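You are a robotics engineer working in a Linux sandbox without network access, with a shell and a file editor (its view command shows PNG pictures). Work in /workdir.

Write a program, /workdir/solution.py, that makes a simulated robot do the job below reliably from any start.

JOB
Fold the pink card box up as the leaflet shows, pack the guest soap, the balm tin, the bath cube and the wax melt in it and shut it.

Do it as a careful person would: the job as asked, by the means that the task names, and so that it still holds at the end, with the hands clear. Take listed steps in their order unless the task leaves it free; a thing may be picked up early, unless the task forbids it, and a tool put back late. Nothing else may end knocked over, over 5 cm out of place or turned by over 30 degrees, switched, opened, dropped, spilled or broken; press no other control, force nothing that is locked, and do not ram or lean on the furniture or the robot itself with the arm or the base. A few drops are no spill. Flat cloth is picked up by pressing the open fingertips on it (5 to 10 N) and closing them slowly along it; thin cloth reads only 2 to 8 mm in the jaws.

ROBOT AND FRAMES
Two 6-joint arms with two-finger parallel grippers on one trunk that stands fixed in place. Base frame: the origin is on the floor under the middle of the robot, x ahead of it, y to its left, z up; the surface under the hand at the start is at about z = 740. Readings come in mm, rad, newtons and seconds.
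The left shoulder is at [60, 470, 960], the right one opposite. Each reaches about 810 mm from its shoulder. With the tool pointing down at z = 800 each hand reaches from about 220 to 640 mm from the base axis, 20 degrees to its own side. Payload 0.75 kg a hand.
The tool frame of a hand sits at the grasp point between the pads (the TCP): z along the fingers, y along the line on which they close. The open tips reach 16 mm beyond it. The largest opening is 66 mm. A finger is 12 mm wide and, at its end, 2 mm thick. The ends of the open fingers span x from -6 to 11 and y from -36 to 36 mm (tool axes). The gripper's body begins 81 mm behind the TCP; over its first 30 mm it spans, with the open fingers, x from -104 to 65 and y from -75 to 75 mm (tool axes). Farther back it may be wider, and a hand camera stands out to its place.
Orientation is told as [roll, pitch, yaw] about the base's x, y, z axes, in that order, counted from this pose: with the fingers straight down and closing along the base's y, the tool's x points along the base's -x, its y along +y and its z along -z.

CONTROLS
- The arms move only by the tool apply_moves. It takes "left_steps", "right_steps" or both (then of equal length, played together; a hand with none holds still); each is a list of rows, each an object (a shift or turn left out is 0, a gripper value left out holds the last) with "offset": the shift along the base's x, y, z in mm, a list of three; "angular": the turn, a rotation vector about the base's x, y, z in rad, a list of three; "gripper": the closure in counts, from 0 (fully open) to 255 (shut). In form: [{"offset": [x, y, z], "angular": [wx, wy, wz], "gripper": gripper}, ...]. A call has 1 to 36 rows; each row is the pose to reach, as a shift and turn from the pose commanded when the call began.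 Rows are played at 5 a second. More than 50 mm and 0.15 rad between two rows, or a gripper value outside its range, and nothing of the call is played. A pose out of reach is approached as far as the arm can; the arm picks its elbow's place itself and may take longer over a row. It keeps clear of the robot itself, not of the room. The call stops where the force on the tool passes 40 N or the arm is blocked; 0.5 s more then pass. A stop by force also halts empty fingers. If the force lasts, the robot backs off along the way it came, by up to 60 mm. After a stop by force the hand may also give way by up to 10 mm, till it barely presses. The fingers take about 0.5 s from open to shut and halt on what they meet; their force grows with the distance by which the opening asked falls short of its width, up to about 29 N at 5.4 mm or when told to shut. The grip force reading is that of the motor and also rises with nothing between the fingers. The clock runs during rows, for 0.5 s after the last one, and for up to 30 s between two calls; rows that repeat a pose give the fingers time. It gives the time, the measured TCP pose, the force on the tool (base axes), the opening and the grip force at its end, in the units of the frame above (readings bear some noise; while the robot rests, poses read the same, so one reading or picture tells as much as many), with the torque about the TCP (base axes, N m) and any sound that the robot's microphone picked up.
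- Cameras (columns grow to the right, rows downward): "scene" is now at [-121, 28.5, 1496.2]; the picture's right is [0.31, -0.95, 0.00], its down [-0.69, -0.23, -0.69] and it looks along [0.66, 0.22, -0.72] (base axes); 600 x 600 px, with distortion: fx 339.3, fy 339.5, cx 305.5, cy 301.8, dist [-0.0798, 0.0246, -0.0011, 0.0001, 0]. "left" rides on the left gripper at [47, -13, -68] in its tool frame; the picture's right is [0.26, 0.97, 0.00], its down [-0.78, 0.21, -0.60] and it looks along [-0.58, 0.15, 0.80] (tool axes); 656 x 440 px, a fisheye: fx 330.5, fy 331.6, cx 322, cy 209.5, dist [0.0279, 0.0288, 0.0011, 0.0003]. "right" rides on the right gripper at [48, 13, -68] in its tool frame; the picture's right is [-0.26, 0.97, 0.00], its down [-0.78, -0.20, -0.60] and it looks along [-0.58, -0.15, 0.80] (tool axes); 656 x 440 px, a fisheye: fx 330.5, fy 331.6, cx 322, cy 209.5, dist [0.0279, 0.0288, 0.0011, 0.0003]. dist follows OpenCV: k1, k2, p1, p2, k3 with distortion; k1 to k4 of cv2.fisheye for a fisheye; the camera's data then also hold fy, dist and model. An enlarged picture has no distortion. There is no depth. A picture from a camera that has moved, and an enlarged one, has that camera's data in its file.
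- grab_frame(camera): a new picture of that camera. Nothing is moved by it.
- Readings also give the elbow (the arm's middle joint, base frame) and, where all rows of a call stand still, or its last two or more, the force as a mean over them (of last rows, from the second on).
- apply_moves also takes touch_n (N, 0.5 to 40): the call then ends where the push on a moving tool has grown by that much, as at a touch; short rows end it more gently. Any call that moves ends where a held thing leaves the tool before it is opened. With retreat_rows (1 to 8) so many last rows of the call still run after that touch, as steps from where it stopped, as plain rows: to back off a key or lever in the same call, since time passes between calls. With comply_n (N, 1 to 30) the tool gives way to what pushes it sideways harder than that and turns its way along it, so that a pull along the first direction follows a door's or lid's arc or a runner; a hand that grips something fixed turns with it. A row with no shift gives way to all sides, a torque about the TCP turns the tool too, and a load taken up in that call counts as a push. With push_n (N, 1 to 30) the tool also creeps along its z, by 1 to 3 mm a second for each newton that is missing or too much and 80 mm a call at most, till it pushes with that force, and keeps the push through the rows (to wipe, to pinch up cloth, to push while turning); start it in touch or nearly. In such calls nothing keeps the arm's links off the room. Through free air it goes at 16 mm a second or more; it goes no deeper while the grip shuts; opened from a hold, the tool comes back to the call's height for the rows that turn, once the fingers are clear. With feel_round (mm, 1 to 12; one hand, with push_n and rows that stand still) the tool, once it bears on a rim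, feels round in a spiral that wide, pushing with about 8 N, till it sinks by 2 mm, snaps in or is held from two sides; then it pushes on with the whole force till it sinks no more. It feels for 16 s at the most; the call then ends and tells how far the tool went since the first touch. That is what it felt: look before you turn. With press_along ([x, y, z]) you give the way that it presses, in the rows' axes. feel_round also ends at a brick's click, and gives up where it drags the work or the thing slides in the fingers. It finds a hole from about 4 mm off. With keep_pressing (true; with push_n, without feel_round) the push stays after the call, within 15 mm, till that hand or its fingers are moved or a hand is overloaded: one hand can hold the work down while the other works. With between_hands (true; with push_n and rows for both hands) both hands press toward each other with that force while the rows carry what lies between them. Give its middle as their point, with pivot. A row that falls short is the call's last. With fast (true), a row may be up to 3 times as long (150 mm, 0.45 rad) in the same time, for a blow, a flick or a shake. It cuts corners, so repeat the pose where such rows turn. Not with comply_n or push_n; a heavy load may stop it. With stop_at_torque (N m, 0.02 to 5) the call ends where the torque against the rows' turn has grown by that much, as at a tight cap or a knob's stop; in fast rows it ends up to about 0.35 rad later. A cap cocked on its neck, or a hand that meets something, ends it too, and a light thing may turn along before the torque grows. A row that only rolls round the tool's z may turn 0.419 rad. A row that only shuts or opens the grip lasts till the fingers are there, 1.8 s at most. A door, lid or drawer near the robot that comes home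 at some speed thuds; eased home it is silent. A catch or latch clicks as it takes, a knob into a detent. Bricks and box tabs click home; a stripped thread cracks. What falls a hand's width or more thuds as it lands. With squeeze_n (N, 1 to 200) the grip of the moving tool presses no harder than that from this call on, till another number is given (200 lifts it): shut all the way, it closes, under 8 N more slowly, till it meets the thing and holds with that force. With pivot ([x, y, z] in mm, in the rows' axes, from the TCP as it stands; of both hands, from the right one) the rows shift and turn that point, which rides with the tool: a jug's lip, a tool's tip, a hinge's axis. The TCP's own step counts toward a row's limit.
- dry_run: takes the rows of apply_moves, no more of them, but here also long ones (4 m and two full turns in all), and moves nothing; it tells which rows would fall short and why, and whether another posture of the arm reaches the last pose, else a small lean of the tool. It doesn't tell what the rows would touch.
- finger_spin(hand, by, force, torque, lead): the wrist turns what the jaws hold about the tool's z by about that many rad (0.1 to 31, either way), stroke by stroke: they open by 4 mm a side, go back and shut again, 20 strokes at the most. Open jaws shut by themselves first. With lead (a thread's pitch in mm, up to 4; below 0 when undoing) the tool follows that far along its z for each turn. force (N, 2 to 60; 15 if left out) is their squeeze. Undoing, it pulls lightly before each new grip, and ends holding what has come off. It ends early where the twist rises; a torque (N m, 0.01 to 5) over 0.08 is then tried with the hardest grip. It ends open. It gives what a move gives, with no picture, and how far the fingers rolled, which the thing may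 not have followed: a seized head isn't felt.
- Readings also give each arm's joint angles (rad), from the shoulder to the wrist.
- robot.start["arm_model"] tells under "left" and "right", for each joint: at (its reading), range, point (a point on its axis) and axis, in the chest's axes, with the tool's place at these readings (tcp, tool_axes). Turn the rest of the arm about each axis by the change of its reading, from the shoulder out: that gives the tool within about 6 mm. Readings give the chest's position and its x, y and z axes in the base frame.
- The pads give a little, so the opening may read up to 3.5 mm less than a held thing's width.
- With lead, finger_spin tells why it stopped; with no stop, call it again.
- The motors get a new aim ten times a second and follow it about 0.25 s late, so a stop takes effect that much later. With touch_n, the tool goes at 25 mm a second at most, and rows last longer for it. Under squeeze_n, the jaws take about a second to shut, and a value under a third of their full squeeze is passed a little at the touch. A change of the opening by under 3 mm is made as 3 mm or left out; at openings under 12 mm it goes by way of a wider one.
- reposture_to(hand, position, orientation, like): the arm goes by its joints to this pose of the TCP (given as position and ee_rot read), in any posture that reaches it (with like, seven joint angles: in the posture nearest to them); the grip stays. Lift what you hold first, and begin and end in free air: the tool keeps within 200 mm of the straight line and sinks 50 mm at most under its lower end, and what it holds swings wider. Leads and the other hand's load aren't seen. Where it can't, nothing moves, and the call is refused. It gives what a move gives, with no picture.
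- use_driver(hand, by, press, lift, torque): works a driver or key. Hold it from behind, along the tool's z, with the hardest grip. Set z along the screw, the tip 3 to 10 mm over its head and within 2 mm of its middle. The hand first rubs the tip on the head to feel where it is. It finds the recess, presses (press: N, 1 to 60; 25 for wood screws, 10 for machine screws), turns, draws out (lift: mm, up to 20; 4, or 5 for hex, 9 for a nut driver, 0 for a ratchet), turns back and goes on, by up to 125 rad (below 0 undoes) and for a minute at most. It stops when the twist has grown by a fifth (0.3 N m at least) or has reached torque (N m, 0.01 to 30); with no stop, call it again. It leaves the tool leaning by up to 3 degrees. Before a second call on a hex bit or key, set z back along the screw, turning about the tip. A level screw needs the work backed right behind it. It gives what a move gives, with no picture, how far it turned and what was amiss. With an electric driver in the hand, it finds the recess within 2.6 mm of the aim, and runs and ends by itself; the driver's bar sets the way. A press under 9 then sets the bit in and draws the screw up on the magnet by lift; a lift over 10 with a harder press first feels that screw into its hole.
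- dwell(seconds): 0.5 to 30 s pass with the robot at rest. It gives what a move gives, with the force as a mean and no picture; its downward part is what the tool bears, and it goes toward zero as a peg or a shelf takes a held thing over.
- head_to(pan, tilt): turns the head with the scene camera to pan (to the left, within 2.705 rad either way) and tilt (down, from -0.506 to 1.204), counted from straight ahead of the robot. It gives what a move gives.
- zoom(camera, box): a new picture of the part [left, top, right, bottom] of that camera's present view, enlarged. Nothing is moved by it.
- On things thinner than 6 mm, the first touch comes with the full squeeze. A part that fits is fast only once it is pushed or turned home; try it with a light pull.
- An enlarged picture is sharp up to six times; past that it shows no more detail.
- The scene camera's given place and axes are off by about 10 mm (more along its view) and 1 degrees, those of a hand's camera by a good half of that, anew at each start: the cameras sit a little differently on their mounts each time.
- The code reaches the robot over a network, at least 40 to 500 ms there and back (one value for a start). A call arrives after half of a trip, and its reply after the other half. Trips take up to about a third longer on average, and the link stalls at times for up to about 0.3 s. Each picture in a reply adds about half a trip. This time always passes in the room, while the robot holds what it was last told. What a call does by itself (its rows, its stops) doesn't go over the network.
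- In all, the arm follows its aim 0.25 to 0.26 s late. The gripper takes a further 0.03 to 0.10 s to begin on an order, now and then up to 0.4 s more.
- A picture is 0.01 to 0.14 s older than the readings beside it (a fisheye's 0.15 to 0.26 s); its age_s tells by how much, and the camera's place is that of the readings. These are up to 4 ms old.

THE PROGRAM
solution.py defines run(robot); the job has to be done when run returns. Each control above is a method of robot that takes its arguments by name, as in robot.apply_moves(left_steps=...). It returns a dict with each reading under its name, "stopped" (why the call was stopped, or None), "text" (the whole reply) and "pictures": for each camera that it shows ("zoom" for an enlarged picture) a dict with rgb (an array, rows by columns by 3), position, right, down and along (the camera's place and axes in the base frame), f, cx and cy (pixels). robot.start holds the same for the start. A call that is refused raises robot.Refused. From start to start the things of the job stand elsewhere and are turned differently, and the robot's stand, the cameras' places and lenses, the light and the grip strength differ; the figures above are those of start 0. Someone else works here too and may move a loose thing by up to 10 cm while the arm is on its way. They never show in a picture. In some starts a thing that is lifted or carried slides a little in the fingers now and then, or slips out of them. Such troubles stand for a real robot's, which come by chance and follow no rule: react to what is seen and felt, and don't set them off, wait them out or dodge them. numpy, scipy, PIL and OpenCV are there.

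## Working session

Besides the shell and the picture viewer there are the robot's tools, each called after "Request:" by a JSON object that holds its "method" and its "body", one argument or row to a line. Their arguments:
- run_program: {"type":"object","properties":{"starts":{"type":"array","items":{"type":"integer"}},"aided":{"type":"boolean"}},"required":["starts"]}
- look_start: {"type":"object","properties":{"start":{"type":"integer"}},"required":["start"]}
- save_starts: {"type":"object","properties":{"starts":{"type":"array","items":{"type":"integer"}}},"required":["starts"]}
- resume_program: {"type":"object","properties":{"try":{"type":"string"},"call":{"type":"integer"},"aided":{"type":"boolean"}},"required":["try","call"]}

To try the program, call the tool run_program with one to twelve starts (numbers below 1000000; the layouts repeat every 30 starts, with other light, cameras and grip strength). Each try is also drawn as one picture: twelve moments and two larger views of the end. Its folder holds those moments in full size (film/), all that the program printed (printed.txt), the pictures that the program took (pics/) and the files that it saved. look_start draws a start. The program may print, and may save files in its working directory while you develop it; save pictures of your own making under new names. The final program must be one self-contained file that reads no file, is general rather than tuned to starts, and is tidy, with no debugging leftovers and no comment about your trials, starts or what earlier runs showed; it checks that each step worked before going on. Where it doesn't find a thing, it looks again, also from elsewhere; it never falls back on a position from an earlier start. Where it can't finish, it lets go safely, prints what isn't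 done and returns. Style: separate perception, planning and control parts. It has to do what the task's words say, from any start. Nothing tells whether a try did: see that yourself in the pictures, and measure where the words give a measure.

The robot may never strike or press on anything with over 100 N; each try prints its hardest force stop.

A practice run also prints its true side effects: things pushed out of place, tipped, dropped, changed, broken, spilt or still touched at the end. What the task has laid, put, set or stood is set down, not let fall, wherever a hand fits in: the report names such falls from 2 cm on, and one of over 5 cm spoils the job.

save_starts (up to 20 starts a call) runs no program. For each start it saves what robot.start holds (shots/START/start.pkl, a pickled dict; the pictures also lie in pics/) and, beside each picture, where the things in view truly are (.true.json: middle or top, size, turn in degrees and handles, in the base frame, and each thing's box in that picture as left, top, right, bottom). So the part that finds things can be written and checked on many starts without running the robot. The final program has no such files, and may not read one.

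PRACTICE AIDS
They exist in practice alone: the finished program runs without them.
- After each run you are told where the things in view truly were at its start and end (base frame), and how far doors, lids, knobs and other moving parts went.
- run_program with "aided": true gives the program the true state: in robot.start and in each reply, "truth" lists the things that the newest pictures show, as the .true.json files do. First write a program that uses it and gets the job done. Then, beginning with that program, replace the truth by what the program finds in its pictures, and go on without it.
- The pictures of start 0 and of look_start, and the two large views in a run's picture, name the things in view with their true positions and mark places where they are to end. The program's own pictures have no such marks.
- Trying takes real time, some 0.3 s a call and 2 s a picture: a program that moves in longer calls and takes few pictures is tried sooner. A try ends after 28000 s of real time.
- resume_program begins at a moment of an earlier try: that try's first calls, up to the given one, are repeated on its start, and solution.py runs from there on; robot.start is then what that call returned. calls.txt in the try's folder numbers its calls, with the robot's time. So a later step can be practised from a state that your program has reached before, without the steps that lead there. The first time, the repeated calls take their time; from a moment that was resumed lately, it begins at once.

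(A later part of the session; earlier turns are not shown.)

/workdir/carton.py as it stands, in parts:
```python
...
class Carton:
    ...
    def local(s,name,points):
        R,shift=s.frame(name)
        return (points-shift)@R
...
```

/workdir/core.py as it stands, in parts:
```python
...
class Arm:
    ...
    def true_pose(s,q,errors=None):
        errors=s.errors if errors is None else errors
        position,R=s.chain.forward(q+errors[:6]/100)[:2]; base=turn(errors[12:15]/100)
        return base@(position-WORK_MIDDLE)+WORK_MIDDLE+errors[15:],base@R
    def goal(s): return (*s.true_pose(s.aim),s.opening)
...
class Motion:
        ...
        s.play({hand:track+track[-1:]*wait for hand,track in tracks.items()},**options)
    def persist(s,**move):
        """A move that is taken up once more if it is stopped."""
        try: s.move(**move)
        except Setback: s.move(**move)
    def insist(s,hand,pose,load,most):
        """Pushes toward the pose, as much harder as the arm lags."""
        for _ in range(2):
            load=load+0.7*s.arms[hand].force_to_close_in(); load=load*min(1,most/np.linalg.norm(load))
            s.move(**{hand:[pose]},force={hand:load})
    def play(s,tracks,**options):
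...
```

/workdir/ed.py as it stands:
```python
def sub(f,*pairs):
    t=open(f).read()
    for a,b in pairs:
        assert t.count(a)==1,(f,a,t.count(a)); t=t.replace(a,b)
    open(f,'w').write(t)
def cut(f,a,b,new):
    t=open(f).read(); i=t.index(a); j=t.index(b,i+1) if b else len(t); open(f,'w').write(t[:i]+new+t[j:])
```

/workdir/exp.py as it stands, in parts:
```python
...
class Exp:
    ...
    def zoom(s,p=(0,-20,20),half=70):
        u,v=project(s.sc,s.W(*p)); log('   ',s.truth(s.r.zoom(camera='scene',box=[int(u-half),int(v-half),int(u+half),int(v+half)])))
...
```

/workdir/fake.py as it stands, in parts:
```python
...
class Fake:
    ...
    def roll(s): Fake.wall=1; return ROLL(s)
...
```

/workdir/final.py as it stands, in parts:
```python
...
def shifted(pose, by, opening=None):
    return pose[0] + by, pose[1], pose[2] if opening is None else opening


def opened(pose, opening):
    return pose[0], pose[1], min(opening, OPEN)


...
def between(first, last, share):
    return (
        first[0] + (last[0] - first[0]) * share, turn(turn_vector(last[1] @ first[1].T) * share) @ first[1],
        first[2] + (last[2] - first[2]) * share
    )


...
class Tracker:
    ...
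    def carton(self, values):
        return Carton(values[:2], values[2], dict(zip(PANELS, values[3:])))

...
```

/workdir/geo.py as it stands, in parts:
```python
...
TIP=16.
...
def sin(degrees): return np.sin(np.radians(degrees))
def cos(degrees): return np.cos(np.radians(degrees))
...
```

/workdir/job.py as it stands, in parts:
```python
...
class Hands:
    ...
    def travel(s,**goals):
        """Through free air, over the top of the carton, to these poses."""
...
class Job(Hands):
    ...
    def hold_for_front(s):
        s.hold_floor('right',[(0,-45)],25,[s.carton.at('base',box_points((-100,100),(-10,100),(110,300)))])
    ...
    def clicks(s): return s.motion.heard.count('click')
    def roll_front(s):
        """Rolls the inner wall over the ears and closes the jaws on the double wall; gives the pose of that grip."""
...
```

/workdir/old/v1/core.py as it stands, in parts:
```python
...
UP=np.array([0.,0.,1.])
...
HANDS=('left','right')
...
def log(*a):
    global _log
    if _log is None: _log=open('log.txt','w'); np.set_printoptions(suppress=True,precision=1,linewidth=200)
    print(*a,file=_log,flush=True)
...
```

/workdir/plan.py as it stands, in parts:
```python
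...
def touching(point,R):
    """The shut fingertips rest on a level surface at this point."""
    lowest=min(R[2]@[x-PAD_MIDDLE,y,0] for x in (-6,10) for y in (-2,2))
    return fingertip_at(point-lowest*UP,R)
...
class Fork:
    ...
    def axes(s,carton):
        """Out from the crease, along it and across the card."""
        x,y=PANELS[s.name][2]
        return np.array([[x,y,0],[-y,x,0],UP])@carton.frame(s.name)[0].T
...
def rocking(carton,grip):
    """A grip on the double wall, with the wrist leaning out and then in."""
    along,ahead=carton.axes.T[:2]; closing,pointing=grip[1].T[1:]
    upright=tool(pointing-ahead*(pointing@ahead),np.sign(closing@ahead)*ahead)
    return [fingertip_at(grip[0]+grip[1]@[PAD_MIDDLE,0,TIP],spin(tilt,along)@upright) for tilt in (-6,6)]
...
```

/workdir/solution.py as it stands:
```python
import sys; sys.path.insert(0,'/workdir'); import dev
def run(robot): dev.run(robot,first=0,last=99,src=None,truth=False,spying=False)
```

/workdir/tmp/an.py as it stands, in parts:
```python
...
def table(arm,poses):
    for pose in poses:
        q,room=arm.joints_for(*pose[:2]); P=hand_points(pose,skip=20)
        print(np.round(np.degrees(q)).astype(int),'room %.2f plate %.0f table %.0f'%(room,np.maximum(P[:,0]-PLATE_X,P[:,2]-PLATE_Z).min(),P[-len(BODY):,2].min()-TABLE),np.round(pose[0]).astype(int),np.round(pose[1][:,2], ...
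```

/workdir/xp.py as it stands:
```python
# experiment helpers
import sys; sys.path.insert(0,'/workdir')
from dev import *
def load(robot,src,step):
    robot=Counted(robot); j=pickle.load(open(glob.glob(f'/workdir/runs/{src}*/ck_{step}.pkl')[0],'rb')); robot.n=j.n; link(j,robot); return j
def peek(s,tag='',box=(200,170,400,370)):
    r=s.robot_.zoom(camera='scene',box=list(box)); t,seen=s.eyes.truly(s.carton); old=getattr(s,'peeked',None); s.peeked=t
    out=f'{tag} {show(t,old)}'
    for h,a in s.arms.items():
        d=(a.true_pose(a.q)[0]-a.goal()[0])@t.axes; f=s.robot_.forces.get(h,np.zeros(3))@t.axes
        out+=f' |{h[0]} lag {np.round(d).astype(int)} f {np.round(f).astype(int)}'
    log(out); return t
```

```bash
cd /workdir && cat vision.py
```

```text
from carton import *
'## Perception: pictures'
def blurred(image,sigma): return cv2.GaussianBlur(image.astype(np.float32),(0,0),sigma)
def sample(image,pixels):
    """Image values at (column, row) places; 0 outside the image."""
    return map_coordinates(image,pixels.reshape(-1,2).T[::-1],order=1).reshape(pixels.shape[:-1])
def given_camera(picture): return np.array([picture[key] for key in ('right','down','along')]).T,np.array(picture['position'])
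class View:
    """A picture, the axes and position of its camera, and where it shows pink card (1), something else (-1) or the dark robot (0)."""
    def __init__(s,picture,camera=None):
        s.picture=picture; s.axes,s.position=s.camera=camera or given_camera(picture)
        s.rgb=blurred(picture['rgb'],0.8); red,green,blue=cv2.split(s.rgb); bright=np.percentile(red,90)
        s.pink=(red+blue-2*green)/(red+green+blue+30); s.colour=(red+blue-2*green)*200/bright
        dark=(red<0.28*bright)|((red<0.5*bright)&(red-blue<0.1*bright))
        dark=cv2.morphologyEx(dark.astype(np.uint8),cv2.MORPH_OPEN,np.ones((5,5)))
        s.clear=1-cv2.dilate(dark,np.ones((7,7))).astype(np.float32)
        s.card=np.where(blue>red,-1,np.clip((s.pink-0.035)/0.03,-1,1))*s.clear
    def project(s,points,camera=None):
        axes,position=camera or s.camera; picture=s.picture; lens=picture.get('dist')
        x,y,z=np.moveaxis((np.asarray(points,float)-position)@axes,-1,0)
        if picture.get('model')=='fisheye':
            radius=np.hypot(x,y)+1e-9; angle=np.arctan2(radius,z); scale=angle*np.polyval([*lens[::-1],1],angle**2)/radius
        else:
            scale=1/np.maximum(z,1)
            if lens is not None: scale=scale*np.polyval([lens[1],lens[0],1],np.minimum((x*x+y*y)*scale**2,3))
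        return np.stack([picture['f']*x*scale+picture['cx'],picture.get('fy',picture['f'])*y*scale+picture['cy']],-1)
    def against(s,wood):
        """Brightness and hue (two logarithms), both relative to the colour of the table."""
        red,green,blue=cv2.split((s.rgb+4)/np.float32(wood+4))
        return green,np.dstack([np.log(red/green),np.log(blue/green)])
def lowered(view,points,by):
    """The points that look the same but lie this much lower."""
    rays=points-view.position
    return points-by*rays/rays[...,2:]
class TopView:
    """A square grid on a level plane, on which shapes are sought."""
    def __init__(s,view,middle,reach,cell,z):
        span=np.arange(-reach,reach+cell/2,cell); s.cell=cell
        s.points=np.stack(np.meshgrid(middle[0]+span,middle[1]+span,[z],indexing='ij'),-1)[:,:,0]; s.pixels=view.project(s.points)
    def of(s,image): return sample(image,s.pixels).astype(np.float32)
    def stamp(s,outlines,yaw,radius):
        half=int(radius/s.cell); shape=np.zeros((2*half+1,)*2,np.uint8)
        for outline in outlines:
            corners=(np.array(outline)@spin(yaw)[:2,:2].T)[:,::-1]/s.cell+half
            cv2.fillPoly(shape,[np.int32(corners*16)],1,shift=4)
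        return shape.astype(np.float32)
    def best_match(s,layers,yaws):
        """The score, place and yaw at which the layers' images agree most with their templates."""
        best=(-np.inf,None,None)
        for yaw in yaws:
            scores=sum(cv2.matchTemplate(image,template,cv2.TM_CCORR) for image,template in layers(yaw))
            _,score,_,(column,row)=cv2.minMaxLoc(scores); half=(len(s.points)-len(scores))//2
            if score>best[0]: best=(score,s.points[row+half,column+half],float(yaw))
        return best
def ringed(shape,width):
    """A template that counts for a shape and against the ring round it."""
    template=2*shape-cv2.dilate(shape,np.ones((2*width+1,)*2))
    return template/np.abs(template).sum()
def along_lines(corners,gap):
    """Points on a polyline in a panel, each with the line's direction."""
    corners=np.pad(np.array(corners,float),((0,0),(0,1))); points,ways=[],[]
    for a,b in zip(corners,corners[1:]):
        count=int(np.linalg.norm(b-a)/gap); points+=[a+(b-a)*(i+0.5)/count for i in range(count)]; ways+=[unit(b-a)]*count
    return np.reshape(points,(-1,3)),np.reshape(ways,(-1,3))
'## Perception: the flat blank as a target for calibration'
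HALF_RIM=[[(0,188.3),(35,188.3),(37,191.2),(69,191.2),(71,188.3),(92,188.3),(94,132.5),(97.5,132.5),(97.5,82)],
 [(99.5,80),(99.5,138),(136.5,138),(146,118.5),(146,78.2),(147.7,78.2),(147.7,-78.2),(146,-78.2),(146,-116),(136,-136),(99.5,-136),(99.5,-80)],
 [(96.5,-82),(96.5,-132.6),(92,-132.6)],
 [(93,-139),(102,-141.5),(112,-149),(123,-163),(135.5,-186),(135.5,-262),(92,-278),(92,-285.7),(87,-285.7),(76.5,-327.6),(0,-327.6)],
 [(35,73),(72,73),(72,77.3),(35,77.3),(35,73)]]
'# How large the errors of an arm tend to be.'
ERROR_SPREAD=np.array([1,1,1,2.5,2.5,5,.7,.7,.7,4,4,4,.4,.4,.4,3,3,3])
def blank_rim(blank):
    """Points on the rim of the flat blank's upper face, and the ways outward and along at each."""
    points,ways=(np.vstack(part) for part in zip(*[along_lines(line,4.3) for line in HALF_RIM]))
    points,outward,ways=(np.vstack([half,half*[-1,1,1]]) for half in (points,np.cross(UP,ways),ways))
    return blank.at('base',points+HALF_CARD*UP),outward@blank.axes.T,ways@blank.axes.T
def find_carton(view,carton,reach,turns):
    """The carton, shifted and turned to where it best matches the pink of the view, and how well it does (up to 1)."""
    level=TABLE+2*HALF_CARD; top=TopView(view,carton.place,reach+350,4,level)
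    table=np.percentile(top.of(np.clip(view.pink,-0.1,0.1)+1-view.clear)[87:-87,87:-87],10)
    image=top.of(blurred(np.clip((view.pink-np.clip(table,-0.08,-0.03)-0.065)/0.04,-1,1)*view.clear,0.7))
    def layers(yaw):
        outlines=[lowered(view,face,face[:,2:]-level)[:,:2]-carton.place for face in carton.moved(carton.place,yaw).faces(view.position)]
        return [(image,ringed(top.stamp(outlines,0,350),3))]
    score,place,yaw=top.best_match(layers,carton.yaw+turns)
    return carton.moved(place,wrap(yaw)),score
def rim_in_view(view,camera,points,outward,along):
    """The pixels of points on a rim, and the rim's normals there."""
    pixels,ahead,outside=view.project([points,points+0.5*along,points+0.5*outward],camera)
    normals=(ahead-pixels)[:,::-1]*[-1,1]; normals*=np.where(((outside-pixels)*normals).sum(1)<0,-1,1)[:,None]
    return pixels,normals/np.linalg.norm(normals,axis=1)[:,None]
def find_rim(view,pixels,normals,reach,against_card=False):
    """Where the pink ends near each pixel, or dips if card lies behind; how sharply it does; and whether the place is in the open."""
    offsets=np.arange(-reach-2,reach+2.01,0.5); lines=pixels[:,None]+normals[:,None]*offsets[:,None]
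    profiles=np.mean([sample(view.colour,lines+aside*normals[:,None,::-1]*[-1,1]) for aside in (-1.5,0,1.5)],0)
    drop=np.where(np.reshape(against_card,(-1,1)),8*gaussian_filter1d(profiles,2.5,axis=1,order=2),-2*gaussian_filter1d(profiles,1.5,axis=1,order=1))
    peak=(drop*np.exp(-0.5*(offsets/reach)**2))[:,5:-5].argmax(1)+5
    before,top,after=(drop[np.arange(len(pixels)),peak+k] for k in (-1,0,1))
    found=pixels+normals*(offsets[peak]+0.5*np.clip(0.5*(before-after)/(before-2*top+after-1e-6),-1,1))[:,None]
    return found,top,np.min([sample(view.clear,found+k*normals) for k in (-3,0,3)],0)>0.9
def moved_along(camera,old,new):
    """The camera that sees the new blank as this one sees the old."""
    R=new.axes@old.axes.T
    return R@camera[0],new.centre+R@(camera[1]-old.centre)
def sight_blank(view,blank):
    """The camera that lays the blank's rim on the picture and the weights of its six values, or None if the rim does not fit."""
    seen,_=find_carton(view,blank,60,np.arange(-9,10,1.5)); camera=moved_along(view.camera,seen,blank); rim=blank_rim(blank)
    def changed(by): return turn(by[:3]/100)@camera[0],camera[1]+by[3:]
    def misses(by): return np.r_[((view.project(rim[0],changed(by))-found)*normals).sum(1)[usable],by*0.01*reach]
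    for reach in (20,12,7,4,3,3):
        pixels,normals=rim_in_view(view,camera,*rim); found,drop,clear=find_rim(view,pixels,normals,reach); usable=clear&(drop>4)
        fit=least_squares(misses,np.zeros(6),loss='cauchy',f_scale=max(0.4,reach/6),max_nfev=15); camera=changed(fit.x)
    if (np.abs(fit.fun[:-6])<1).sum()<max(70,0.75*usable.sum()): return None
    spread=np.linalg.inv(fit.jac.T@fit.jac)+np.diag([0.01]*3+[0.1]*3)
    return camera,np.linalg.cholesky(np.linalg.inv(spread)).T
def calibrate(arms,sightings,blank):
    """Sets each arm's errors so that its camera stands where the sightings put it, and tells where the blank lies then."""
    def unpack(x): return dict(zip(HANDS,x[3:].reshape(2,-1)*ERROR_SPREAD)),Carton(blank.place+x[:2],blank.yaw+x[2])
    def misses(x):
        errors,placed=unpack(x); parts=[]
        for hand,q,picture,(axes,position),weights in sightings:
            model=moved_along(arms[hand].camera(picture,q,errors[hand]),placed,blank)
            parts.append(weights@np.r_[100*turn_vector(model[0]@axes.T),model[1]-position])
        return np.concatenate([*parts,x[3:]])
    while min(sum(sighting[0]==hand for sighting in sightings) for hand in HANDS)>=4:
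        fit=least_squares(misses,np.zeros(3+2*len(ERROR_SPREAD)),loss='soft_l1',ftol=1e-4)
        worst=np.abs(fit.fun[:6*len(sightings)]).reshape(-1,6).max(1); log('  calibration',worst)
        if worst.max()<5:
            errors,placed=unpack(fit.x)
            for hand in HANDS: arms[hand].errors=errors[hand]
            return placed
        del sightings[worst.argmax()]
    raise Setback('the hand cameras did not see the blank well')
'## Perception: the room and the treats'
'# The middle and the spread of each hue.'
HUES={'white':((-0.14,0.31),0.17),'tray':((0.16,0.12),0.25),'guest soap':((0.3,0.95),0.4),'balm tin':((-0.14,0.31),0.17),'bath cube':((-1.1,0.25),0.6),'wax melt':((0.03,-0.7),0.4)}
def likeness(hue,name):
    middle,spread=HUES[name]
    return np.clip(2.5-2*np.linalg.norm(hue-middle,axis=2)/spread,0,1)
def table_colour(view,blank):
    """The colour round the flat blank."""
    points,outward,_=blank_rim(blank); pixels=view.project(points+20*outward); pixels=pixels[sample(view.card,pixels)<-0.9]
    return np.array([np.percentile(sample(channel,pixels),60) for channel in cv2.split(view.rgb)])
def patches(mask):
    """For each cell of the mask, the size of the patch that it is a part of."""
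    _,labels,stats,_=cv2.connectedComponentsWithStats(mask.astype(np.uint8))
    return stats[labels,cv2.CC_STAT_AREA]*(labels>0)
class Room:
    """The table's near edge, the tray, the foot of the leaning leaflet, and points on what the hands must keep off."""
    def __init__(s,view,blank):
        top=TopView(view,(500,0),700,5,TABLE); x,y,_=np.moveaxis(top.points,-1,0)
        light,hue=view.against(table_colour(view,blank)); brightness=top.of(light)
        table=(brightness>0.58)&(top.of(np.linalg.norm(hue,axis=2))<0.14)
        share=(table|(top.of(view.card)>0.5))[:,abs(y[0])<400].mean(1)
        s.edge=x[(np.convolve(share,[1]*8+[-1]*8,'same')*(x[:,0]<400)).argmax(),0]
        brown=np.where(brightness<0.72,top.of(likeness(hue,'tray'))*(brightness>0.22),-1)*(x>s.edge)*(x<800)
        _,middle,s.tray_yaw=top.best_match(lambda yaw:[(np.float32(brown),ringed(top.stamp([rectangle(*TRAY)],yaw,200),4))],range(0,180,2))
        s.tray=lowered(view,middle,-8); s.tray_right=(s.tray[1]+rectangle(*TRAY)@spin(s.tray_yaw)[1,:2]).min()
        white=patches(cv2.morphologyEx(np.uint8((top.of(likeness(hue,'white'))>0.5)&(brightness>0.8)&(x>s.edge)),cv2.MORPH_CLOSE,np.ones((3,3))))
        sheet=white==white.max(); s.leaflet=x[sheet].min(); span=y[sheet&(x<s.leaflet+80)]
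        leaflet=[(s.leaflet+0.65*rise,along,TABLE+rise) for rise in range(0,280,14) for along in sweep(span.min(),span.max(),14)]
        known=(s.off_tray(top.points)<35)|(blank.distance(top.points)<25)|((x>s.leaflet-10)&(y>span.min()-90)&(y<span.max()+90))
        other=patches(cv2.morphologyEx(np.uint8(~table&~known&(x>s.edge+20)&(x<900)),cv2.MORPH_OPEN,np.ones((3,3))))>150
        s.obstacles=np.vstack([leaflet,*[top.points[::3,::3][other[::3,::3]]+rise*UP for rise in (25,55,85)]])
    def off_tray(s,points):
        """How far outside the tray's rim the points lie."""
        return (np.abs((points-s.tray)@spin(s.tray_yaw))[...,:2]-np.divide(TRAY,2)).max(-1)
def find_treat(view,wood,room,name,middle,reach):
    """The point that a treat stands on and its yaw, from its colour and its white label, or None."""
    length,width,height=TREATS[name]; top=TopView(view,middle,reach+45,1.5,TRAY_FLOOR+height); light,hue=view.against(wood)
    maps={kind:top.of(likeness(hue,kind)*np.clip(5*light-(2.5 if kind in ('white','balm tin') else 0.5),0,1)) for kind in ('white',*TREATS)}
    foreign=sum(image for kind,image in maps.items() if kind not in (name,'balm tin'))
    def layers(yaw):
        label=top.stamp([rectangle(0.76*length,0.7*width)],yaw,45); face=top.stamp([top_of(name)],yaw,45)
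        frame,ring=face-label,cv2.dilate(face,np.ones((7,7)))-face
        return [(np.maximum(maps['white'],0.6*maps[name]),label/label.sum()),(maps[name],frame/frame.sum()),(foreign,-ring/ring.sum())]
    score,place,yaw=top.best_match(layers,[0] if name=='balm tin' else range(0,180,4)); log('    treat',name,place,yaw,'%.2f'%score)
    if score<1.05: return None
    return lowered(view,place,0 if room.off_tray(place)<0 else TRAY_FLOOR-TABLE)-height*UP,yaw
exec(open('/workdir/tracker.py').read())
'## Perception: the cameras'
class Eyes:
    """Takes the pictures and keeps what was learnt from them."""
    def __init__(s,robot,arms):
        s.robot,s.arms=robot,arms; s.room=None; s.treats={}; s.wood={}; s.fixed={'base'}
    def picture(s,camera): return s.robot.grab_frame(camera=camera)['pictures'][camera]
    def close_view(s,points,border):
        """The scene camera's picture, enlarged round the points."""
        pixels=s.wide.project(points); limits=np.array(s.wide.rgb.shape[1::-1])
        scale=s.wide.picture['f']/950; size=int(np.clip(np.ptp(pixels,axis=0).max()+2*border*scale,520*scale,limits.min()))
        left,top=map(int,np.clip((pixels.min(0)+pixels.max(0)-size)/2,0,limits-size))
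        picture=s.robot.zoom(camera='scene',box=[left,top,left+size,top+size])['pictures']['zoom']
        return View(picture,s.wide.camera)
    def register(s,blank):
        """Sets the scene camera so that it sees the flat blank in this place."""
        sighting=sight_blank(s.close_view(blank_rim(blank)[0],60),blank)
        if not sighting: raise Setback('the outline of the blank was not found')
        s.wide=View(s.wide.picture,sighting[0])
    def first_look(s):
        """The blank and the room, to within a few centimetres."""
        for pan in (0.05,-0.3,0.4):
            s.robot.head_to(pan=pan,tilt=0.87); s.wide=View(s.picture('scene'))
            blank,score=find_carton(s.wide,Carton((420,-60),0),240,np.arange(-180,180,3))
            if score>0.4:
                s.register(blank)
                return blank,Room(s.wide,blank)
        raise Setback('the blank is not in sight')
    def sight(s,hand,blank):
        view=View(s.picture(hand)); sighting=sight_blank(view,blank)
        return [(hand,s.arms[hand].q,view.picture,*sighting)] if sighting else []
    def settle(s,sightings,blank):
        """Calibrates all three cameras, if the blank has lain still, and gives its true place."""
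        rim=blank_rim(blank)[0]; before=s.wide.project(rim); s.register(blank)
        if np.abs(s.wide.project(rim)-before).max()>0.6: raise Setback('the blank has moved')
        colours=[table_colour(View(picture,camera),blank) for hand,_,picture,camera,_ in sightings if hand=='left']
        placed=calibrate(s.arms,sightings,blank); s.wide=View(s.wide.picture,moved_along(s.wide.camera,blank,placed))
        s.wood={'scene':table_colour(s.wide,placed),'left':np.median(colours,0)}; s.room=Room(s.wide,placed)
        return placed
    def track(s,expected,loose):
        """Looks for the carton where it is expected, then round that place, and then all over the table."""
        for reach,turns in ((0,0),(130,40),(330,180)):
            start=find_carton(s.close_view(expected.surface(),1.3*reach),expected,reach,sweep(-turns,turns,4))[0] if reach else expected
            s.tracker=Tracker(s.close_view(start.surface(),45),start,loose,s.fixed); carton=s.tracker.fit(start)
            if s.tracker.share>(0.6 if reach else 0.86): return carton
        raise Setback('the carton cannot be made out')
    def find_treats(s,carton):
        """On the tray, in the box or near them."""
        s.treats={}; places=np.vstack([s.room.tray+np.outer((-150,150),spin(s.room.tray_yaw)[:,0]),carton.surface(['base'])])
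        middle=(places.min(0)+places.max(0))/2
        for border in (70,220):
            view=s.close_view(places,border)
            for name in TREATS:
                found=s.treats.get(name) or find_treat(view,s.wood['scene'],s.room,name,middle,np.abs(places-middle).max()+border)
                if found: s.treats[name]=found
            if len(s.treats)==len(TREATS): break
    def spot_treats(s,names,middle,reach):
        """With the left hand's camera; tells whether they were all found."""
        arm=s.arms['left']; picture=s.picture('left'); view=View(picture,arm.camera(picture,arm.q))
        found={name:find_treat(view,s.wood['left'],s.room,name,middle,reach) for name in names}
        s.treats.update({name:place for name,place in found.items() if place})
        return all(found.values())
```

```bash
cd /workdir && d=$(ls -d runs/083_start36*); ls $d; sed -n 134,150p $d/calls.txt | cut -c1-260; cat tracker.py | head -5 >/dev/null
```

```text
calls.txt
ck_0.pkl
ck_1.pkl
ck_2.pkl
ck_3.pkl
ck_4.pkl
ck_5.pkl
ck_6.pkl
ck_7.pkl
ck_8.pkl
ck_9.pkl
film
film.png
log.txt
looks.pkl
pics
printed.txt
solution.py
134 341.7 s apply_moves
135 341.9 s zoom
136 343.7 s apply_moves
137 347.3 s apply_moves
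138 348.4 s apply_moves
139 350.5 s apply_moves
140 350.7 s zoom
141 355.0 s apply_moves
142 356.7 s apply_moves
143 358.9 s apply_moves
144 360.7 s apply_moves
145 361.7 s apply_moves
146 365.8 s apply_moves
147 366.7 s apply_moves
148 370.9 s apply_moves
149 371.1 s zoom
150 384.1 s apply_moves
```

```bash
cd /workdir && cat >> xp.py <<'E'
def tab(s,tag=''):
    r=s.robot_.zoom(camera='scene',box=[240,200,400,360]); T={t['name'][14:]:t.get('now') for t in r['truth'] if t['name'].startswith('pink card box')}
    F,W,I=(T.get(k) if T.get(k) is not None else np.nan for k in FRONT)
    y=81.5+51*cos(F)+7*cos(F+W)+51.7*cos(F+W+I); z=51*sin(F)+7*sin(F+W)+51.7*sin(F+W+I)
    a=s.arms['left']; d=(a.true_pose(a.q)[0]-a.goal()[0])@s.carton.axes; f=s.robot_.forces.get('left',np.zeros(3))@s.carton.axes
    p,R=a.true_pose(a.q); tip=s.carton.local('base',p+TIP*R[:,2]); tilt=np.degrees(np.arcsin(-R[:,2]@s.carton.axes[:,1]))
    log(f"  {tag}: F{F:.0f} T{W:.0f} I{I:.0f} y{y:.1f} z{z:.1f} w{a.width} tip({tip[1]:.1f},{tip[2]:.1f}) tilt{tilt:.0f} f{np.round(f).astype(int)} s{T.get('right side')},{T.get('left side')} c{s.clicks()}")
def which(table):
    n=int(os.getcwd().split('start')[-1].split('_')[0].split('/')[0]); return table[n]
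E
python3 - <<'E'
from ed import *
sub('core.py',('''    def persist(s,**move):
        """A move that is taken up once more if it is stopped."""
        try: s.move(**move)
        except Setback: s.move(**move)
''','''    def persist(s,**move):
        """A move that is taken up again, straight toward its end, if it is stopped."""
        for _ in range(4):
            try: return s.move(**move)
            except Setback:
                move={**move,**{hand:move[hand][-1:] for hand in HANDS if hand in move}}
                move['force']={hand:np.reshape(loads,(-1,3))[-1] for hand,loads in move.get('force',{}).items()}
        s.move(**move)
'''))
E
cat > ex1.py <<'E'
from xp import *
def run(robot):
    s=load(robot,which({36:'083_start36',35:'083_start35',34:'083_start34',39:'076_start39'}),9); s.motion.heard=''
    move=s.motion.persist; arm=s.arms['left']
    pose=s.roll_front(); tab(s,'closed')
    move(right=[shifted(s.arms['right'].goal(),25*UP)]); tab(s,'holder up')
    move(left=[opened(pose,arm.width+3),pose],wait=2); tab(s,'reshut')
    for sq in (16,12,9):
        if s.clicks(): break
        move(left=[pose],wait=1,squeeze_n=sq); move(left=[shifted(pose,-3*UP)],force={'left':-22*UP},wait=3); tab(s,f'push {sq}')
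        move(left=[opened(pose,arm.width+3),opened(pose,arm.width+3),pose],wait=3,squeeze_n=200); tab(s,'reshut')
E
echo "import sys; sys.path.insert(0,'/workdir'); from ex1 import run" > solution.py; ls -d runs/08* runs/076*
```

```text
runs/076_start121
runs/076_start39
runs/080_start39
runs/081_start39
runs/082_start39
runs/083_start34
runs/083_start35
runs/083_start36
runs/083_start37
```

Request:
{"method": "resume_program", "body": {
  "try": "083_start36",
  "call": 135,
  "aided": true
}}

```text
start 36: the program ran to its end; ended at 382 s after 31 calls; force stops 0; side effects: treat box front is still touched; treat box inner is still touched; picture: runs/084_start36/film.png
truly, at the start (base frame, mm): pink card box middle [420.0, -54.0, 741.0], turned 152.0 degrees; guest soap middle [350.0, 292.0, 757.0], turned -86.0 degrees; pink card box inside top [419.0, -55.0, 743.0], turned 152.0 degrees; balm tin middle [419.0, 271.0, 755.0], turned -90.0 degrees; bath cube middle [484.0, 301.0, 758.0], turned -97.0 degrees; wax melt middle [552.0, 282.0, 755.0], turned -84.0 degrees; treat tray middle [451.0, 277.0, 745.0], turned -90.0 degrees; pink card box right side middle [313.0, 5.0, 741.0], turned to 0.0 degrees (shut 90.0, open 0.0); pink card box right back ear middle [262.0, -89.0, 741.0], turned to 0.0 degrees (shut 90.0, open 0.0); pink card box right front ear middle [364.0, 99.0, 741.0], turned to -0.0 degrees (shut 90.0, open 0.0); pink card box back wall middle [369.0, -148.0, 741.0], turned to -0.0 degrees (shut 90.0, open 0.0); pink card box right lid wing middle [221.0, -187.0, 741.0], turned to 0.0 degrees (shut 90.0, open 0.0); pink card box front wall middle [471.0, 41.0, 741.0], turned to -0.0 degrees (shut 90.0, open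 0.0); pink card box lid middle [321.0, -238.0, 741.0], turned to -0.0 degrees (shut 90.0, open 0.0); pink card box wall top middle [485.0, 66.0, 741.0], turned to -0.0 degrees (shut 90.0, open 0.0); pink card box inner wall middle [498.0, 91.0, 741.0], turned to -0.0 degrees (shut 90.0, open 0.0)
truly, at the end (base frame, mm): pink card box middle [369.0, -37.0, 748.0], turned -152.0 degrees; guest soap middle [350.0, 292.0, 757.0], turned -86.0 degrees; pink card box inside top [369.0, -38.0, 750.0], turned -152.0 degrees; balm tin middle [419.0, 271.0, 755.0], turned -90.0 degrees; bath cube middle [484.0, 301.0, 758.0], turned -97.0 degrees; wax melt middle [552.0, 282.0, 755.0], turned -84.0 degrees; pink card box front wall middle [332.0, 34.0, 779.0], turned to 90.5 degrees (shut 90.0, open 0.0); pink card box inner wall middle [335.0, 28.0, 782.0], turned to 118.8 degrees (shut 90.0, open 0.0); pink card box wall top middle [334.0, 30.0, 806.0], turned to 60.8 degrees (shut 90.0, open 0.0); pink card box left front ear middle [394.0, 63.0, 779.0], turned to 90.0 degrees (shut 90.0, open 0.0); pink card box right front ear middle [273.0, 0.0, 779.0], turned to 90.0 degrees (shut 90.0, open 0.0); pink card box back wall middle [418.0, -132.0, 743.0], turned to 0.6 degrees (shut 90.0, open 0.0); pink card box left side middle [456.0, 7.0, 774.0], turned to 88.0 degrees (shut 90.0, open 0.0); pink card box left back ear middle [517.0, -75.0, 768.0], turned to -36.0 degrees (shut 90.0, open 0.0); pink card box right side middle [283.0, -83.0, 774.0], turned to 88.0 degrees (shut 90.0, open 0.0); pink card box right back ear middle [316.0, -181.0, 768.0], turned to -34.0 degrees (shut 90.0, open 0.0)
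truly, parts that move: pink card box right side turns from 90 (shut) to 0 (open) degrees: 0 at the start, 0 to 159.5 on the way, 88 at the end; pink card box right back ear turns from 90 (shut) to 0 (open) degrees: 0 at the start, -71.8 to 1.3 on the way, -34 at the end; pink card box right front ear turns from 90 (shut) to 0 (open) degrees: -0 at the start, -71.8 to 150.6 on the way, 90 at the end; pink card box back wall turns from 90 (shut) to 0 (open) degrees: -0 at the start, -2.7 to 4.8 on the way, 0.6 at the end; pink card box right lid wing turns from 90 (shut) to 0 (open) degrees: 0 at the start, 0 to 0.1 on the way, 0.1 at the end; pink card box front wall turns from 90 (shut) to 0 (open) degrees: -0 at the start, -0.1 to 90.5 on the way, 90.5 at the end; pink card box lid turns from 90 (shut) to 0 (open) degrees: -0 at the start, -0 to 72.8 on the way, 17.3 at the end; pink card box wall top turns from 90 (shut) to 0 (open) degrees: -0 at the start, -0.1 to 76.2 on the way, 60.8 at the end
```

```bash
cd /workdir && cat runs/084_start36/log.txt | cut -c1-170
```

```text
  plan left (-10, 1) margin 8
    140 (367,-35,28.1) F=52 T=56 I=21 ERR I+9 
  text: stopped in row 3 (left hand): the held thing left the tool; the commanded pose is now the measured one
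  text: stopped in row 3 (left hand): the held thing left the tool; the commanded pose is now the measured one
    width 9.0
  closed: F90 T68 I112 y75.0 z1.9 w9.0 tip(77.0,16.4) tilt-8 f[ 0  1 -5] s88.2,88.2 c0
  holder up: F90 T68 I112 y75.0 z1.9 w9.0 tip(77.1,16.9) tilt-8 f[ 1  0 -3] s88.2,88.2 c0
  reshut: F90 T63 I116 y75.0 z2.4 w8.6 tip(73.2,20.8) tilt-7 f[  1 -14  -2] s88.1,88.2 c0
  push 16: F90 T65 I115 y75.0 z2.2 w9.9 tip(79.9,9.3) tilt-8 f[ 1 -8 14] s88.1,88.2 c0
  reshut: F90 T62 I118 y75.0 z2.6 w8.6 tip(77.2,17.0) tilt-8 f[ 1 -6 -5] s88.0,88.0 c0
  push 12: F90 T62 I118 y74.9 z2.6 w10.2 tip(81.2,3.6) tilt-8 f[ 0 -8 13] s88.0,88.0 c0
  reshut: F90 T61 I118 y75.0 z2.6 w8.6 tip(78.1,17.3) tilt-8 f[ 1 -7 -5] s88.0,88.0 c0
  push 9: F90 T61 I118 y75.0 z2.6 w10.2 tip(82.1,3.4) tilt-8 f[ 1 -8 14] s88.0,88.0 c0
  reshut: F90 T61 I119 y74.9 z2.7 w8.6 tip(78.3,15.3) tilt-8 f[ 0  0 -5] s88.0,88.0 c0
```

```bash
cd /workdir && ls -d runs/07[6-9]* runs/08[0-2]*; for r in 080 081 082; do echo "## $r"; cut -c1-150 runs/${r}_start39/log.txt | head -30; done
```

```text
runs/076_start121
runs/076_start39
runs/077_start39
runs/078_start39
runs/079_start39
runs/080_start39
runs/081_start39
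runs/082_start39
## 080
  plan left (-20, 1) margin 30
k6 (399,-22,32.4) F=89 T=96 I=63 L=18 fs=90 ffe=90 fbe=-33 ns=90 nfe=90 nbe=-34 |l lag [ 2  3 -7] f [-3 13  4] |r lag [0 0 0] f [-5 -3 22]
eased (399,-21,32.4)  |l lag [ 2  3 -8] f [-2 13  2] |r lag [0 0 0] f [-8 -1 15]
  text: stopped in row 1 (left hand): the held thing left the tool; the commanded pose is now the measured one
stopped w19.8  (399,-20,32.2) T=74 I=98 |l lag [0 0 0] f [ 1 -5  1] |r lag [0 0 0] f [0 0 1]
       [89.1 73.5 98.  88.7 88.7 89.5 89.5]
shut w8.6  (401,-24,32.5) T=68 I=112 B=3 |l lag [ 2 -1  4] f [  5 -15  -5] |r lag [ 1 -1  2] f [-1 -2  3]
       [ 90.3  68.4 111.7  88.2  88.4  89.9  89.8]
tip [ 0.  77.3 11.2] [[-0.9  0.  -0.3]
 [-0.1  1.   0.1]
 [ 0.3  0.1 -0.9]]
[[-0.9  0.  -0.3]
 [ 0.   1.  -0.1]
 [ 0.3 -0.1 -0.9]]
open6 w14.4  (400,-23,33.0) T=72 I=102 |l lag [ 1 -4  7] f [  2 -15  -6] |r lag [ 1 -1  2] f [0 0 1]
       [ 89.3  71.5 101.8  88.2  88.3  89.6  89.6]
shut6 w12.1  (400,-22,32.6) I=105 |l lag [ 2 -3  6] f [ 2 -9 -7] |r lag [ 0 -1  2] f [ 0 -1  2]
       [ 89.5  70.1 105.2  88.2  88.2  89.6  89.6]
0 w8.3  (398,-20,32.0) I=109 |l lag [2 2 2] f [-2 12  4] |r lag [0 1 2] f [0 0 0]
       [ 89.9  70.8 109.4  88.4  88.4  89.6  89.6]
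-6 w8.6  (400,-22,32.3) T=75 I=106 |l lag [2 0 3] f [-2 16  4] |r lag [0 1 2] f [0 0 0]
       [ 90.5  74.6 105.7  88.5  88.5  90.   90. ]
open6 w13.7  (401,-25,32.1)  |l lag [ 1 -5 10] f [  3 -14  -4] |r lag [0 1 2] f [0 0 0]
       [ 89.7  74.5 104.4  88.6  88.6  89.6  89.6]
shut6 w9.4  (402,-26,32.0)  |l lag [ 1 -5  9] f [  2 -15   0] |r lag [0 1 2] f [0 1 2]
       [ 89.7  75.5 104.7  88.6  88.6  89.6  89.6]
  text: heard: click, click
0 w8.5 heard: click, click (400,-23,31.5) T=80 I=100 |l lag [ 2 -1  9] f [-1 12 10] |r lag [0 2 2] f [0 1 0]
       [ 89.6  80.4 100.1  88.7  88.7  89.6  89.6]
-12 w10.1 heard: click, click (403,-26,32.2)  |l lag [ 1 -5 11] f [-2 16  8] |r lag [0 2 2] f [0 0 0]
## 081
    157 (417,-65,32.9) F=28 T=44 I=68  
  plan right (0, 38, 0, 90) margin 21
    161 (416,-65,32.9)   
  plan left (10, -1) margin -1
    164 (416,-65,32.8) F=56 T=49 ERR ffe-13 nfe-14 
  F165l=38
  !! SETBACK the left hand cannot reach
    171 (417,-73,33.2) F=43 T=30 I=56 ffe=79  
  plan right (0, 38, 0, 90) margin 21
    174 (417,-73,33.2)  ERR I-8 
  !! SETBACK the left hand has no room
    179 (415,-76,33.3)   
  plan right (0, 38, 0, 90) margin 21
    182 (415,-76,33.3)  ERR I-8 
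  !! SETBACK the left hand has no room
  F183r=32
    187 (415,-81,33.3)   
  plan right (0, 38, 0, 90) margin 21
  F189r=32
    190 (415,-81,33.3)  ERR I-8 
  !! SETBACK the left hand has no room
    195 (414,-84,33.4) ffe=85  
  plan right (0, 38, 0, 90) margin 21
    198 (415,-84,33.4)  ERR I-8 ffe+7 
  !! SETBACK the left hand has no room
    203 (414,-88,33.6)   
  plan left (1, 20, 30, 180) margin 1
  plan right (0, 0, 0, 270) margin 30
    210 (402,-45,35.2)  ERR T+8 I-7 ffe+10 
  plan right (0, 30, 60, 0) margin 2
## 082
== 9 call 156 t 0
  plan left (-20, 1) margin 30
    160 (399,-22,32.2) F=56 T=51 I=18 ERR I+8 
    width 9.5
      spy front wall=90 inner wall=112 wall top=68
    width 10.1 
      spy front wall=90 inner wall=105 wall top=75
  text: heard: click, click
      spy inner wall=101 front wall=90 wall top=80
    173 (401,-19,31.6) F=74 T=80 I=100 fs=90 ffe=90 ns=88 nfe=90 ERR F-15 
== 10 call 173 t 407.5
  plan left (0, -1) margin 30
    grip left 8.5 lag 2.8
    180 (409,2,-21.6) F=90  
== 11 call 180 t 421.5
```

```bash
cd /workdir && cat > ex1.py <<'E'
from xp import *
def run(robot):
    s=load(robot,which({36:'083_start36',35:'083_start35',34:'083_start34',39:'076_start39'}),9); s.motion.heard=''
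    move=s.motion.persist; arm=s.arms['left']
    s.hold_for_front(); path,loads=s.plan.roll(s.carton); holder=[s.arms['right'].goal()]
    s.travel(left=path[0]); s.move(left=path[1:4],right=holder,force={'left':loads[:3],'right':-18*UP},step=12); tab(s,'k2')
    for i in range(4,len(path)-2,2):
        move(left=path[i:i+2],force={'left':loads[i-1:i+1]},step=12); p=path[i+1]; tab(s,f'k{i//2+1} want {s.carton.local("base",p[0]+TIP*p[1][:,2])[1:]} {p[2]:.0f}')
    move(left=path[-2:],right=holder,force={'left':loads[-2:],'right':-10*UP},step=6,wait=2); tab(s,'last')
    pose=shifted(path[-1],1.5*s.carton.axes[:,1],0); out,inn=rocking(s.carton,pose)
    move(left=[opened(path[-1],arm.width+3),opened(path[-1],0)],force={'left':loads[-1]-6*UP},wait=2); tab(s,'closed')
    for k in range(3):
        if s.clicks(): break
        move(left=[opened(pose,12),opened(out,12),opened(out,12)],force={'left':-5*UP},squeeze_n=200); tab(s,'open')
        move(left=[out],force={'left':-5*UP},wait=3); tab(s,'shut')
        move(left=[between(out,inn,0.5),inn],force={'left':-10*UP},wait=2); tab(s,'rocked')
E
```

```text
(no output)
```

Request:
{"method": "resume_program", "body": {
  "try": "083_start36",
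  "call": 135,
  "aided": true
}}

```text
start 36: the program ran to its end; ended at 380 s after 37 calls; force stops 0; side effects: treat box is still touched; treat box front is still touched; treat box inner is still touched; picture: runs/085_start36/film.png
truly, at the start (base frame, mm): pink card box middle [420.0, -54.0, 741.0], turned 152.0 degrees; guest soap middle [350.0, 292.0, 757.0], turned -86.0 degrees; pink card box inside top [419.0, -55.0, 743.0], turned 152.0 degrees; balm tin middle [419.0, 271.0, 755.0], turned -90.0 degrees; bath cube middle [484.0, 301.0, 758.0], turned -97.0 degrees; wax melt middle [552.0, 282.0, 755.0], turned -84.0 degrees; treat tray middle [451.0, 277.0, 745.0], turned -90.0 degrees; pink card box right side middle [313.0, 5.0, 741.0], turned to 0.0 degrees (shut 90.0, open 0.0); pink card box right back ear middle [262.0, -89.0, 741.0], turned to 0.0 degrees (shut 90.0, open 0.0); pink card box right front ear middle [364.0, 99.0, 741.0], turned to -0.0 degrees (shut 90.0, open 0.0); pink card box back wall middle [369.0, -148.0, 741.0], turned to -0.0 degrees (shut 90.0, open 0.0); pink card box right lid wing middle [221.0, -187.0, 741.0], turned to 0.0 degrees (shut 90.0, open 0.0); pink card box front wall middle [471.0, 41.0, 741.0], turned to -0.0 degrees (shut 90.0, open 0.0); pink card box lid middle [321.0, -238.0, 741.0], turned to -0.0 degrees (shut 90.0, open 0.0); pink card box wall top middle [485.0, 66.0, 741.0], turned to -0.0 degrees (shut 90.0, open 0.0); pink card box inner wall middle [498.0, 91.0, 741.0], turned to -0.0 degrees (shut 90.0, open 0.0)
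truly, at the end (base frame, mm): pink card box middle [367.0, -32.0, 742.0], turned -152.0 degrees; guest soap middle [350.0, 292.0, 757.0], turned -86.0 degrees; pink card box inside top [368.0, -34.0, 743.0], turned -152.0 degrees; balm tin middle [419.0, 271.0, 755.0], turned -90.0 degrees; bath cube middle [484.0, 301.0, 758.0], turned -97.0 degrees; wax melt middle [552.0, 282.0, 755.0], turned -84.0 degrees; pink card box front wall middle [329.0, 40.0, 767.0], turned to 90.5 degrees (shut 90.0, open 0.0); pink card box inner wall middle [332.0, 34.0, 769.0], turned to 102.3 degrees (shut 90.0, open 0.0); pink card box wall top middle [331.0, 37.0, 793.0], turned to 78.1 degrees (shut 90.0, open 0.0); pink card box back wall middle [417.0, -127.0, 741.0], turned to 0.2 degrees (shut 90.0, open 0.0); pink card box right front ear middle [271.0, 6.0, 768.0], turned to 90.0 degrees (shut 90.0, open 0.0); pink card box left side middle [453.0, 13.0, 767.0], turned to 88.8 degrees (shut 90.0, open 0.0); pink card box right side middle [281.0, -77.0, 767.0], turned to 88.8 degrees (shut 90.0, open 0.0); pink card box left back ear middle [515.0, -69.0, 767.0], turned to -36.0 degrees (shut 90.0, open 0.0); pink card box right back ear middle [314.0, -175.0, 767.0], turned to -34.0 degrees (shut 90.0, open 0.0); pink card box lid middle [462.0, -214.0, 766.0], turned to 18.2 degrees (shut 90.0, open 0.0)
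truly, parts that move: pink card box right side turns from 90 (shut) to 0 (open) degrees: 0 at the start, 0 to 89.1 on the way, 88.8 at the end; pink card box right back ear turns from 90 (shut) to 0 (open) degrees: 0 at the start, -34.1 to 0 on the way, -34 at the end; pink card box right front ear turns from 90 (shut) to 0 (open) degrees: -0 at the start, -0 to 106.3 on the way, 90 at the end; pink card box back wall turns from 90 (shut) to 0 (open) degrees: -0 at the start, -0 to 0.3 on the way, 0.2 at the end; pink card box right lid wing turns from 90 (shut) to 0 (open) degrees: 0 at the start, 0 to 0 on the way, 0 at the end; pink card box front wall turns from 90 (shut) to 0 (open) degrees: -0 at the start, -0 to 91.6 on the way, 90.5 at the end; pink card box lid turns from 90 (shut) to 0 (open) degrees: -0 at the start, -0 to 18.2 on the way, 18.2 at the end; pink card box wall top turns from 90 (shut) to 0 (open) degrees: -0 at the start, -0 to 87.3 on the way, 78.1 at the end
```

```bash
cd /workdir && cat runs/085_start36/log.txt | cut -c1-170
```

```text
  plan left (-10, 1) margin 8
  k2: F55 T59 I12 y78.0 z90.0 w64.0 tip(114.8,56.4) tilt41 f[-1 10  3] s81.6,82.0 c0
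  k3 want [74.7 50.7] 66: F82 T67 I14 y32.6 z68.9 w64.3 tip(77.5,47.1) tilt37 f[0 8 5] s81.9,82.2 c0
  k4 want [66.7 40.4] 66: F92 T60 I31 y22.3 z51.9 w63.4 tip(66.6,43.6) tilt20 f[-1 15 14] s84.5,84.5 c0
  k5 want [63.6 32.4] 56: F91 T46 I58 y25.2 z42.7 w55.0 tip(58.5,43.5) tilt6 f[-1 13 16] s85.1,84.9 c0
  k6 want [65.3 21.7] 44: F87 T83 I56 y40.9 z15.1 w45.1 tip(65.2,18.2) tilt-4 f[-1 10  3] s88.6,88.6 c0
  k7 want [70.3 13.8] 32: F88 T87 I71 y55.6 z3.9 w31.4 tip(72.5,7.6) tilt-8 f[-2 11  3] s88.9,88.9 c0
  last: F90 T69 I111 y74.9 z1.8 w10.6 tip(79.7,7.5) tilt-9 f[  3 -13  -4] s89.1,89.1 c0
  closed: F90 T68 I112 y75.0 z1.9 w9.9 tip(79.4,8.7) tilt-9 f[ 1 -2  2] s88.9,88.9 c0
  open: F90 T71 I108 y74.1 z1.6 w12.8 tip(78.6,4.7) tilt5 f[  2 -13  -6] s88.5,88.6 c0
  shut: F90 T72 I108 y75.0 z1.5 w9.0 tip(78.8,4.7) tilt5 f[  1 -14   0] s88.5,88.6 c0
  rocked: F90 T78 I103 y75.0 z0.7 w9.3 tip(81.5,3.8) tilt-7 f[-2 15  6] s88.7,88.7 c0
  open: F90 T74 I105 y73.8 z1.3 w12.5 tip(80.7,3.3) tilt5 f[  1 -13  -6] s88.6,88.6 c0
  shut: F90 T75 I106 y75.0 z1.2 w9.0 tip(80.8,3.4) tilt5 f[  1 -10   0] s88.6,88.6 c0
  rocked: F90 T78 I103 y75.0 z0.7 w9.0 tip(82.8,2.9) tilt-7 f[-1 15  5] s88.7,88.7 c0
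  open: F90 T77 I102 y73.8 z0.9 w12.5 tip(81.2,2.8) tilt5 f[  1 -14  -5] s88.7,88.7 c0
  shut: F90 T77 I103 y75.0 z0.9 w9.0 tip(81.1,2.9) tilt5 f[  1 -14  -1] s88.7,88.7 c0
  rocked: F90 T78 I102 y75.0 z0.7 w9.3 tip(83.4,3.5) tilt-7 f[-1 18  6] s88.8,88.8 c0
```

```bash
cd /workdir && cat > ex1.py <<'E'
from xp import *
def run(robot):
    s=load(robot,which({36:'083_start36',35:'083_start35',34:'083_start34',39:'076_start39'}),9); s.motion.heard=''
    move=s.motion.persist; arm=s.arms['left']
    pose=s.roll_front(); tab(s,'closed'); out,inn=rocking(s.carton,pose)
    for k in range(2):
        if s.clicks(): break
        move(left=[opened(pose,12),opened(out,12),opened(out,12)],force={'left':-3*UP},squeeze_n=200); tab(s,'open')
        move(left=[out],force={'left':-3*UP},wait=3); tab(s,'shut')
        move(left=[between(out,inn,0.5),inn],force={'left':-10*UP},wait=2); tab(s,'rocked')
    mid=between(out,inn,0.5)
    move(left=[opened(mid,12),opened(mid,24),opened(mid,24)]); tab(s,'wide')
    move(left=[shifted(mid,60*UP,24)]); tab(s,'up')
    top=touching(s.carton.at('base',[0,76,53]),mid[1])
    move(left=[shifted(top,12*UP),shifted(top,12*UP),shifted(top,12*UP),top]); tab(s,'top')
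    for f in (12,20,28):
        move(left=[top],force={'left':-f*UP},wait=2); tab(s,f'top {f}')
    move(left=[shifted(top,20*UP)]); tab(s,'off')
E
```

```text
(no output)
```

Request:
{"method": "resume_program", "body": {
  "try": "083_start36",
  "call": 135,
  "aided": true
}}

```text
start 36: the program ran to its end; ended at 385 s after 37 calls; force stops 0; side effects: none; picture: runs/086_start36/film.png
truly, at the start (base frame, mm): pink card box middle [420.0, -54.0, 741.0], turned 152.0 degrees; guest soap middle [350.0, 292.0, 757.0], turned -86.0 degrees; pink card box inside top [419.0, -55.0, 743.0], turned 152.0 degrees; balm tin middle [419.0, 271.0, 755.0], turned -90.0 degrees; bath cube middle [484.0, 301.0, 758.0], turned -97.0 degrees; wax melt middle [552.0, 282.0, 755.0], turned -84.0 degrees; treat tray middle [451.0, 277.0, 745.0], turned -90.0 degrees; pink card box right side middle [313.0, 5.0, 741.0], turned to 0.0 degrees (shut 90.0, open 0.0); pink card box right back ear middle [262.0, -89.0, 741.0], turned to 0.0 degrees (shut 90.0, open 0.0); pink card box right front ear middle [364.0, 99.0, 741.0], turned to -0.0 degrees (shut 90.0, open 0.0); pink card box back wall middle [369.0, -148.0, 741.0], turned to -0.0 degrees (shut 90.0, open 0.0); pink card box right lid wing middle [221.0, -187.0, 741.0], turned to 0.0 degrees (shut 90.0, open 0.0); pink card box front wall middle [471.0, 41.0, 741.0], turned to -0.0 degrees (shut 90.0, open 0.0); pink card box lid middle [321.0, -238.0, 741.0], turned to -0.0 degrees (shut 90.0, open 0.0); pink card box wall top middle [485.0, 66.0, 741.0], turned to -0.0 degrees (shut 90.0, open 0.0); pink card box inner wall middle [498.0, 91.0, 741.0], turned to -0.0 degrees (shut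 90.0, open 0.0)
truly, at the end (base frame, mm): pink card box middle [361.0, -22.0, 742.0], turned -151.0 degrees; guest soap middle [350.0, 292.0, 757.0], turned -86.0 degrees; pink card box inside top [362.0, -24.0, 743.0], turned -151.0 degrees; balm tin middle [419.0, 271.0, 755.0], turned -90.0 degrees; bath cube middle [484.0, 301.0, 758.0], turned -97.0 degrees; wax melt middle [552.0, 282.0, 755.0], turned -84.0 degrees; pink card box back wall middle [414.0, -116.0, 742.0], turned to -1.4 degrees (shut 90.0, open 0.0); pink card box inner wall middle [311.0, 68.0, 795.0], turned to 66.7 degrees (shut 90.0, open 0.0); pink card box wall top middle [302.0, 84.0, 777.0], turned to 36.5 degrees (shut 90.0, open 0.0); pink card box front wall middle [312.0, 66.0, 758.0], turned to 38.9 degrees (shut 90.0, open 0.0); pink card box left front ear middle [382.0, 86.0, 770.0], turned to 78.1 degrees (shut 90.0, open 0.0); pink card box right front ear middle [257.0, 17.0, 771.0], turned to 76.5 degrees (shut 90.0, open 0.0); pink card box left back ear middle [512.0, -54.0, 766.0], turned to -36.0 degrees (shut 90.0, open 0.0); pink card box left side middle [448.0, 26.0, 767.0], turned to 83.3 degrees (shut 90.0, open 0.0); pink card box right side middle [274.0, -71.0, 767.0], turned to 81.9 degrees (shut 90.0, open 0.0); pink card box right back ear middle [310.0, -168.0, 766.0], turned to -34.0 degrees (shut 90.0, open 0.0)
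truly, parts that move: pink card box right side turns from 90 (shut) to 0 (open) degrees: 0 at the start, 0 to 88.3 on the way, 81.9 at the end; pink card box right back ear turns from 90 (shut) to 0 (open) degrees: 0 at the start, -34.1 to 0 on the way, -34 at the end; pink card box right front ear turns from 90 (shut) to 0 (open) degrees: -0 at the start, -0 to 89.9 on the way, 76.5 at the end; pink card box back wall turns from 90 (shut) to 0 (open) degrees: -0 at the start, -1.8 to 3.9 on the way, -1.4 at the end; pink card box right lid wing turns from 90 (shut) to 0 (open) degrees: 0 at the start, 0 to 0 on the way, 0 at the end; pink card box front wall turns from 90 (shut) to 0 (open) degrees: -0 at the start, -0 to 90.4 on the way, 38.9 at the end; pink card box lid turns from 90 (shut) to 0 (open) degrees: -0 at the start, -0 to -0 on the way, -0 at the end; pink card box wall top turns from 90 (shut) to 0 (open) degrees: -0 at the start, -0 to 69.3 on the way, 36.5 at the end
```

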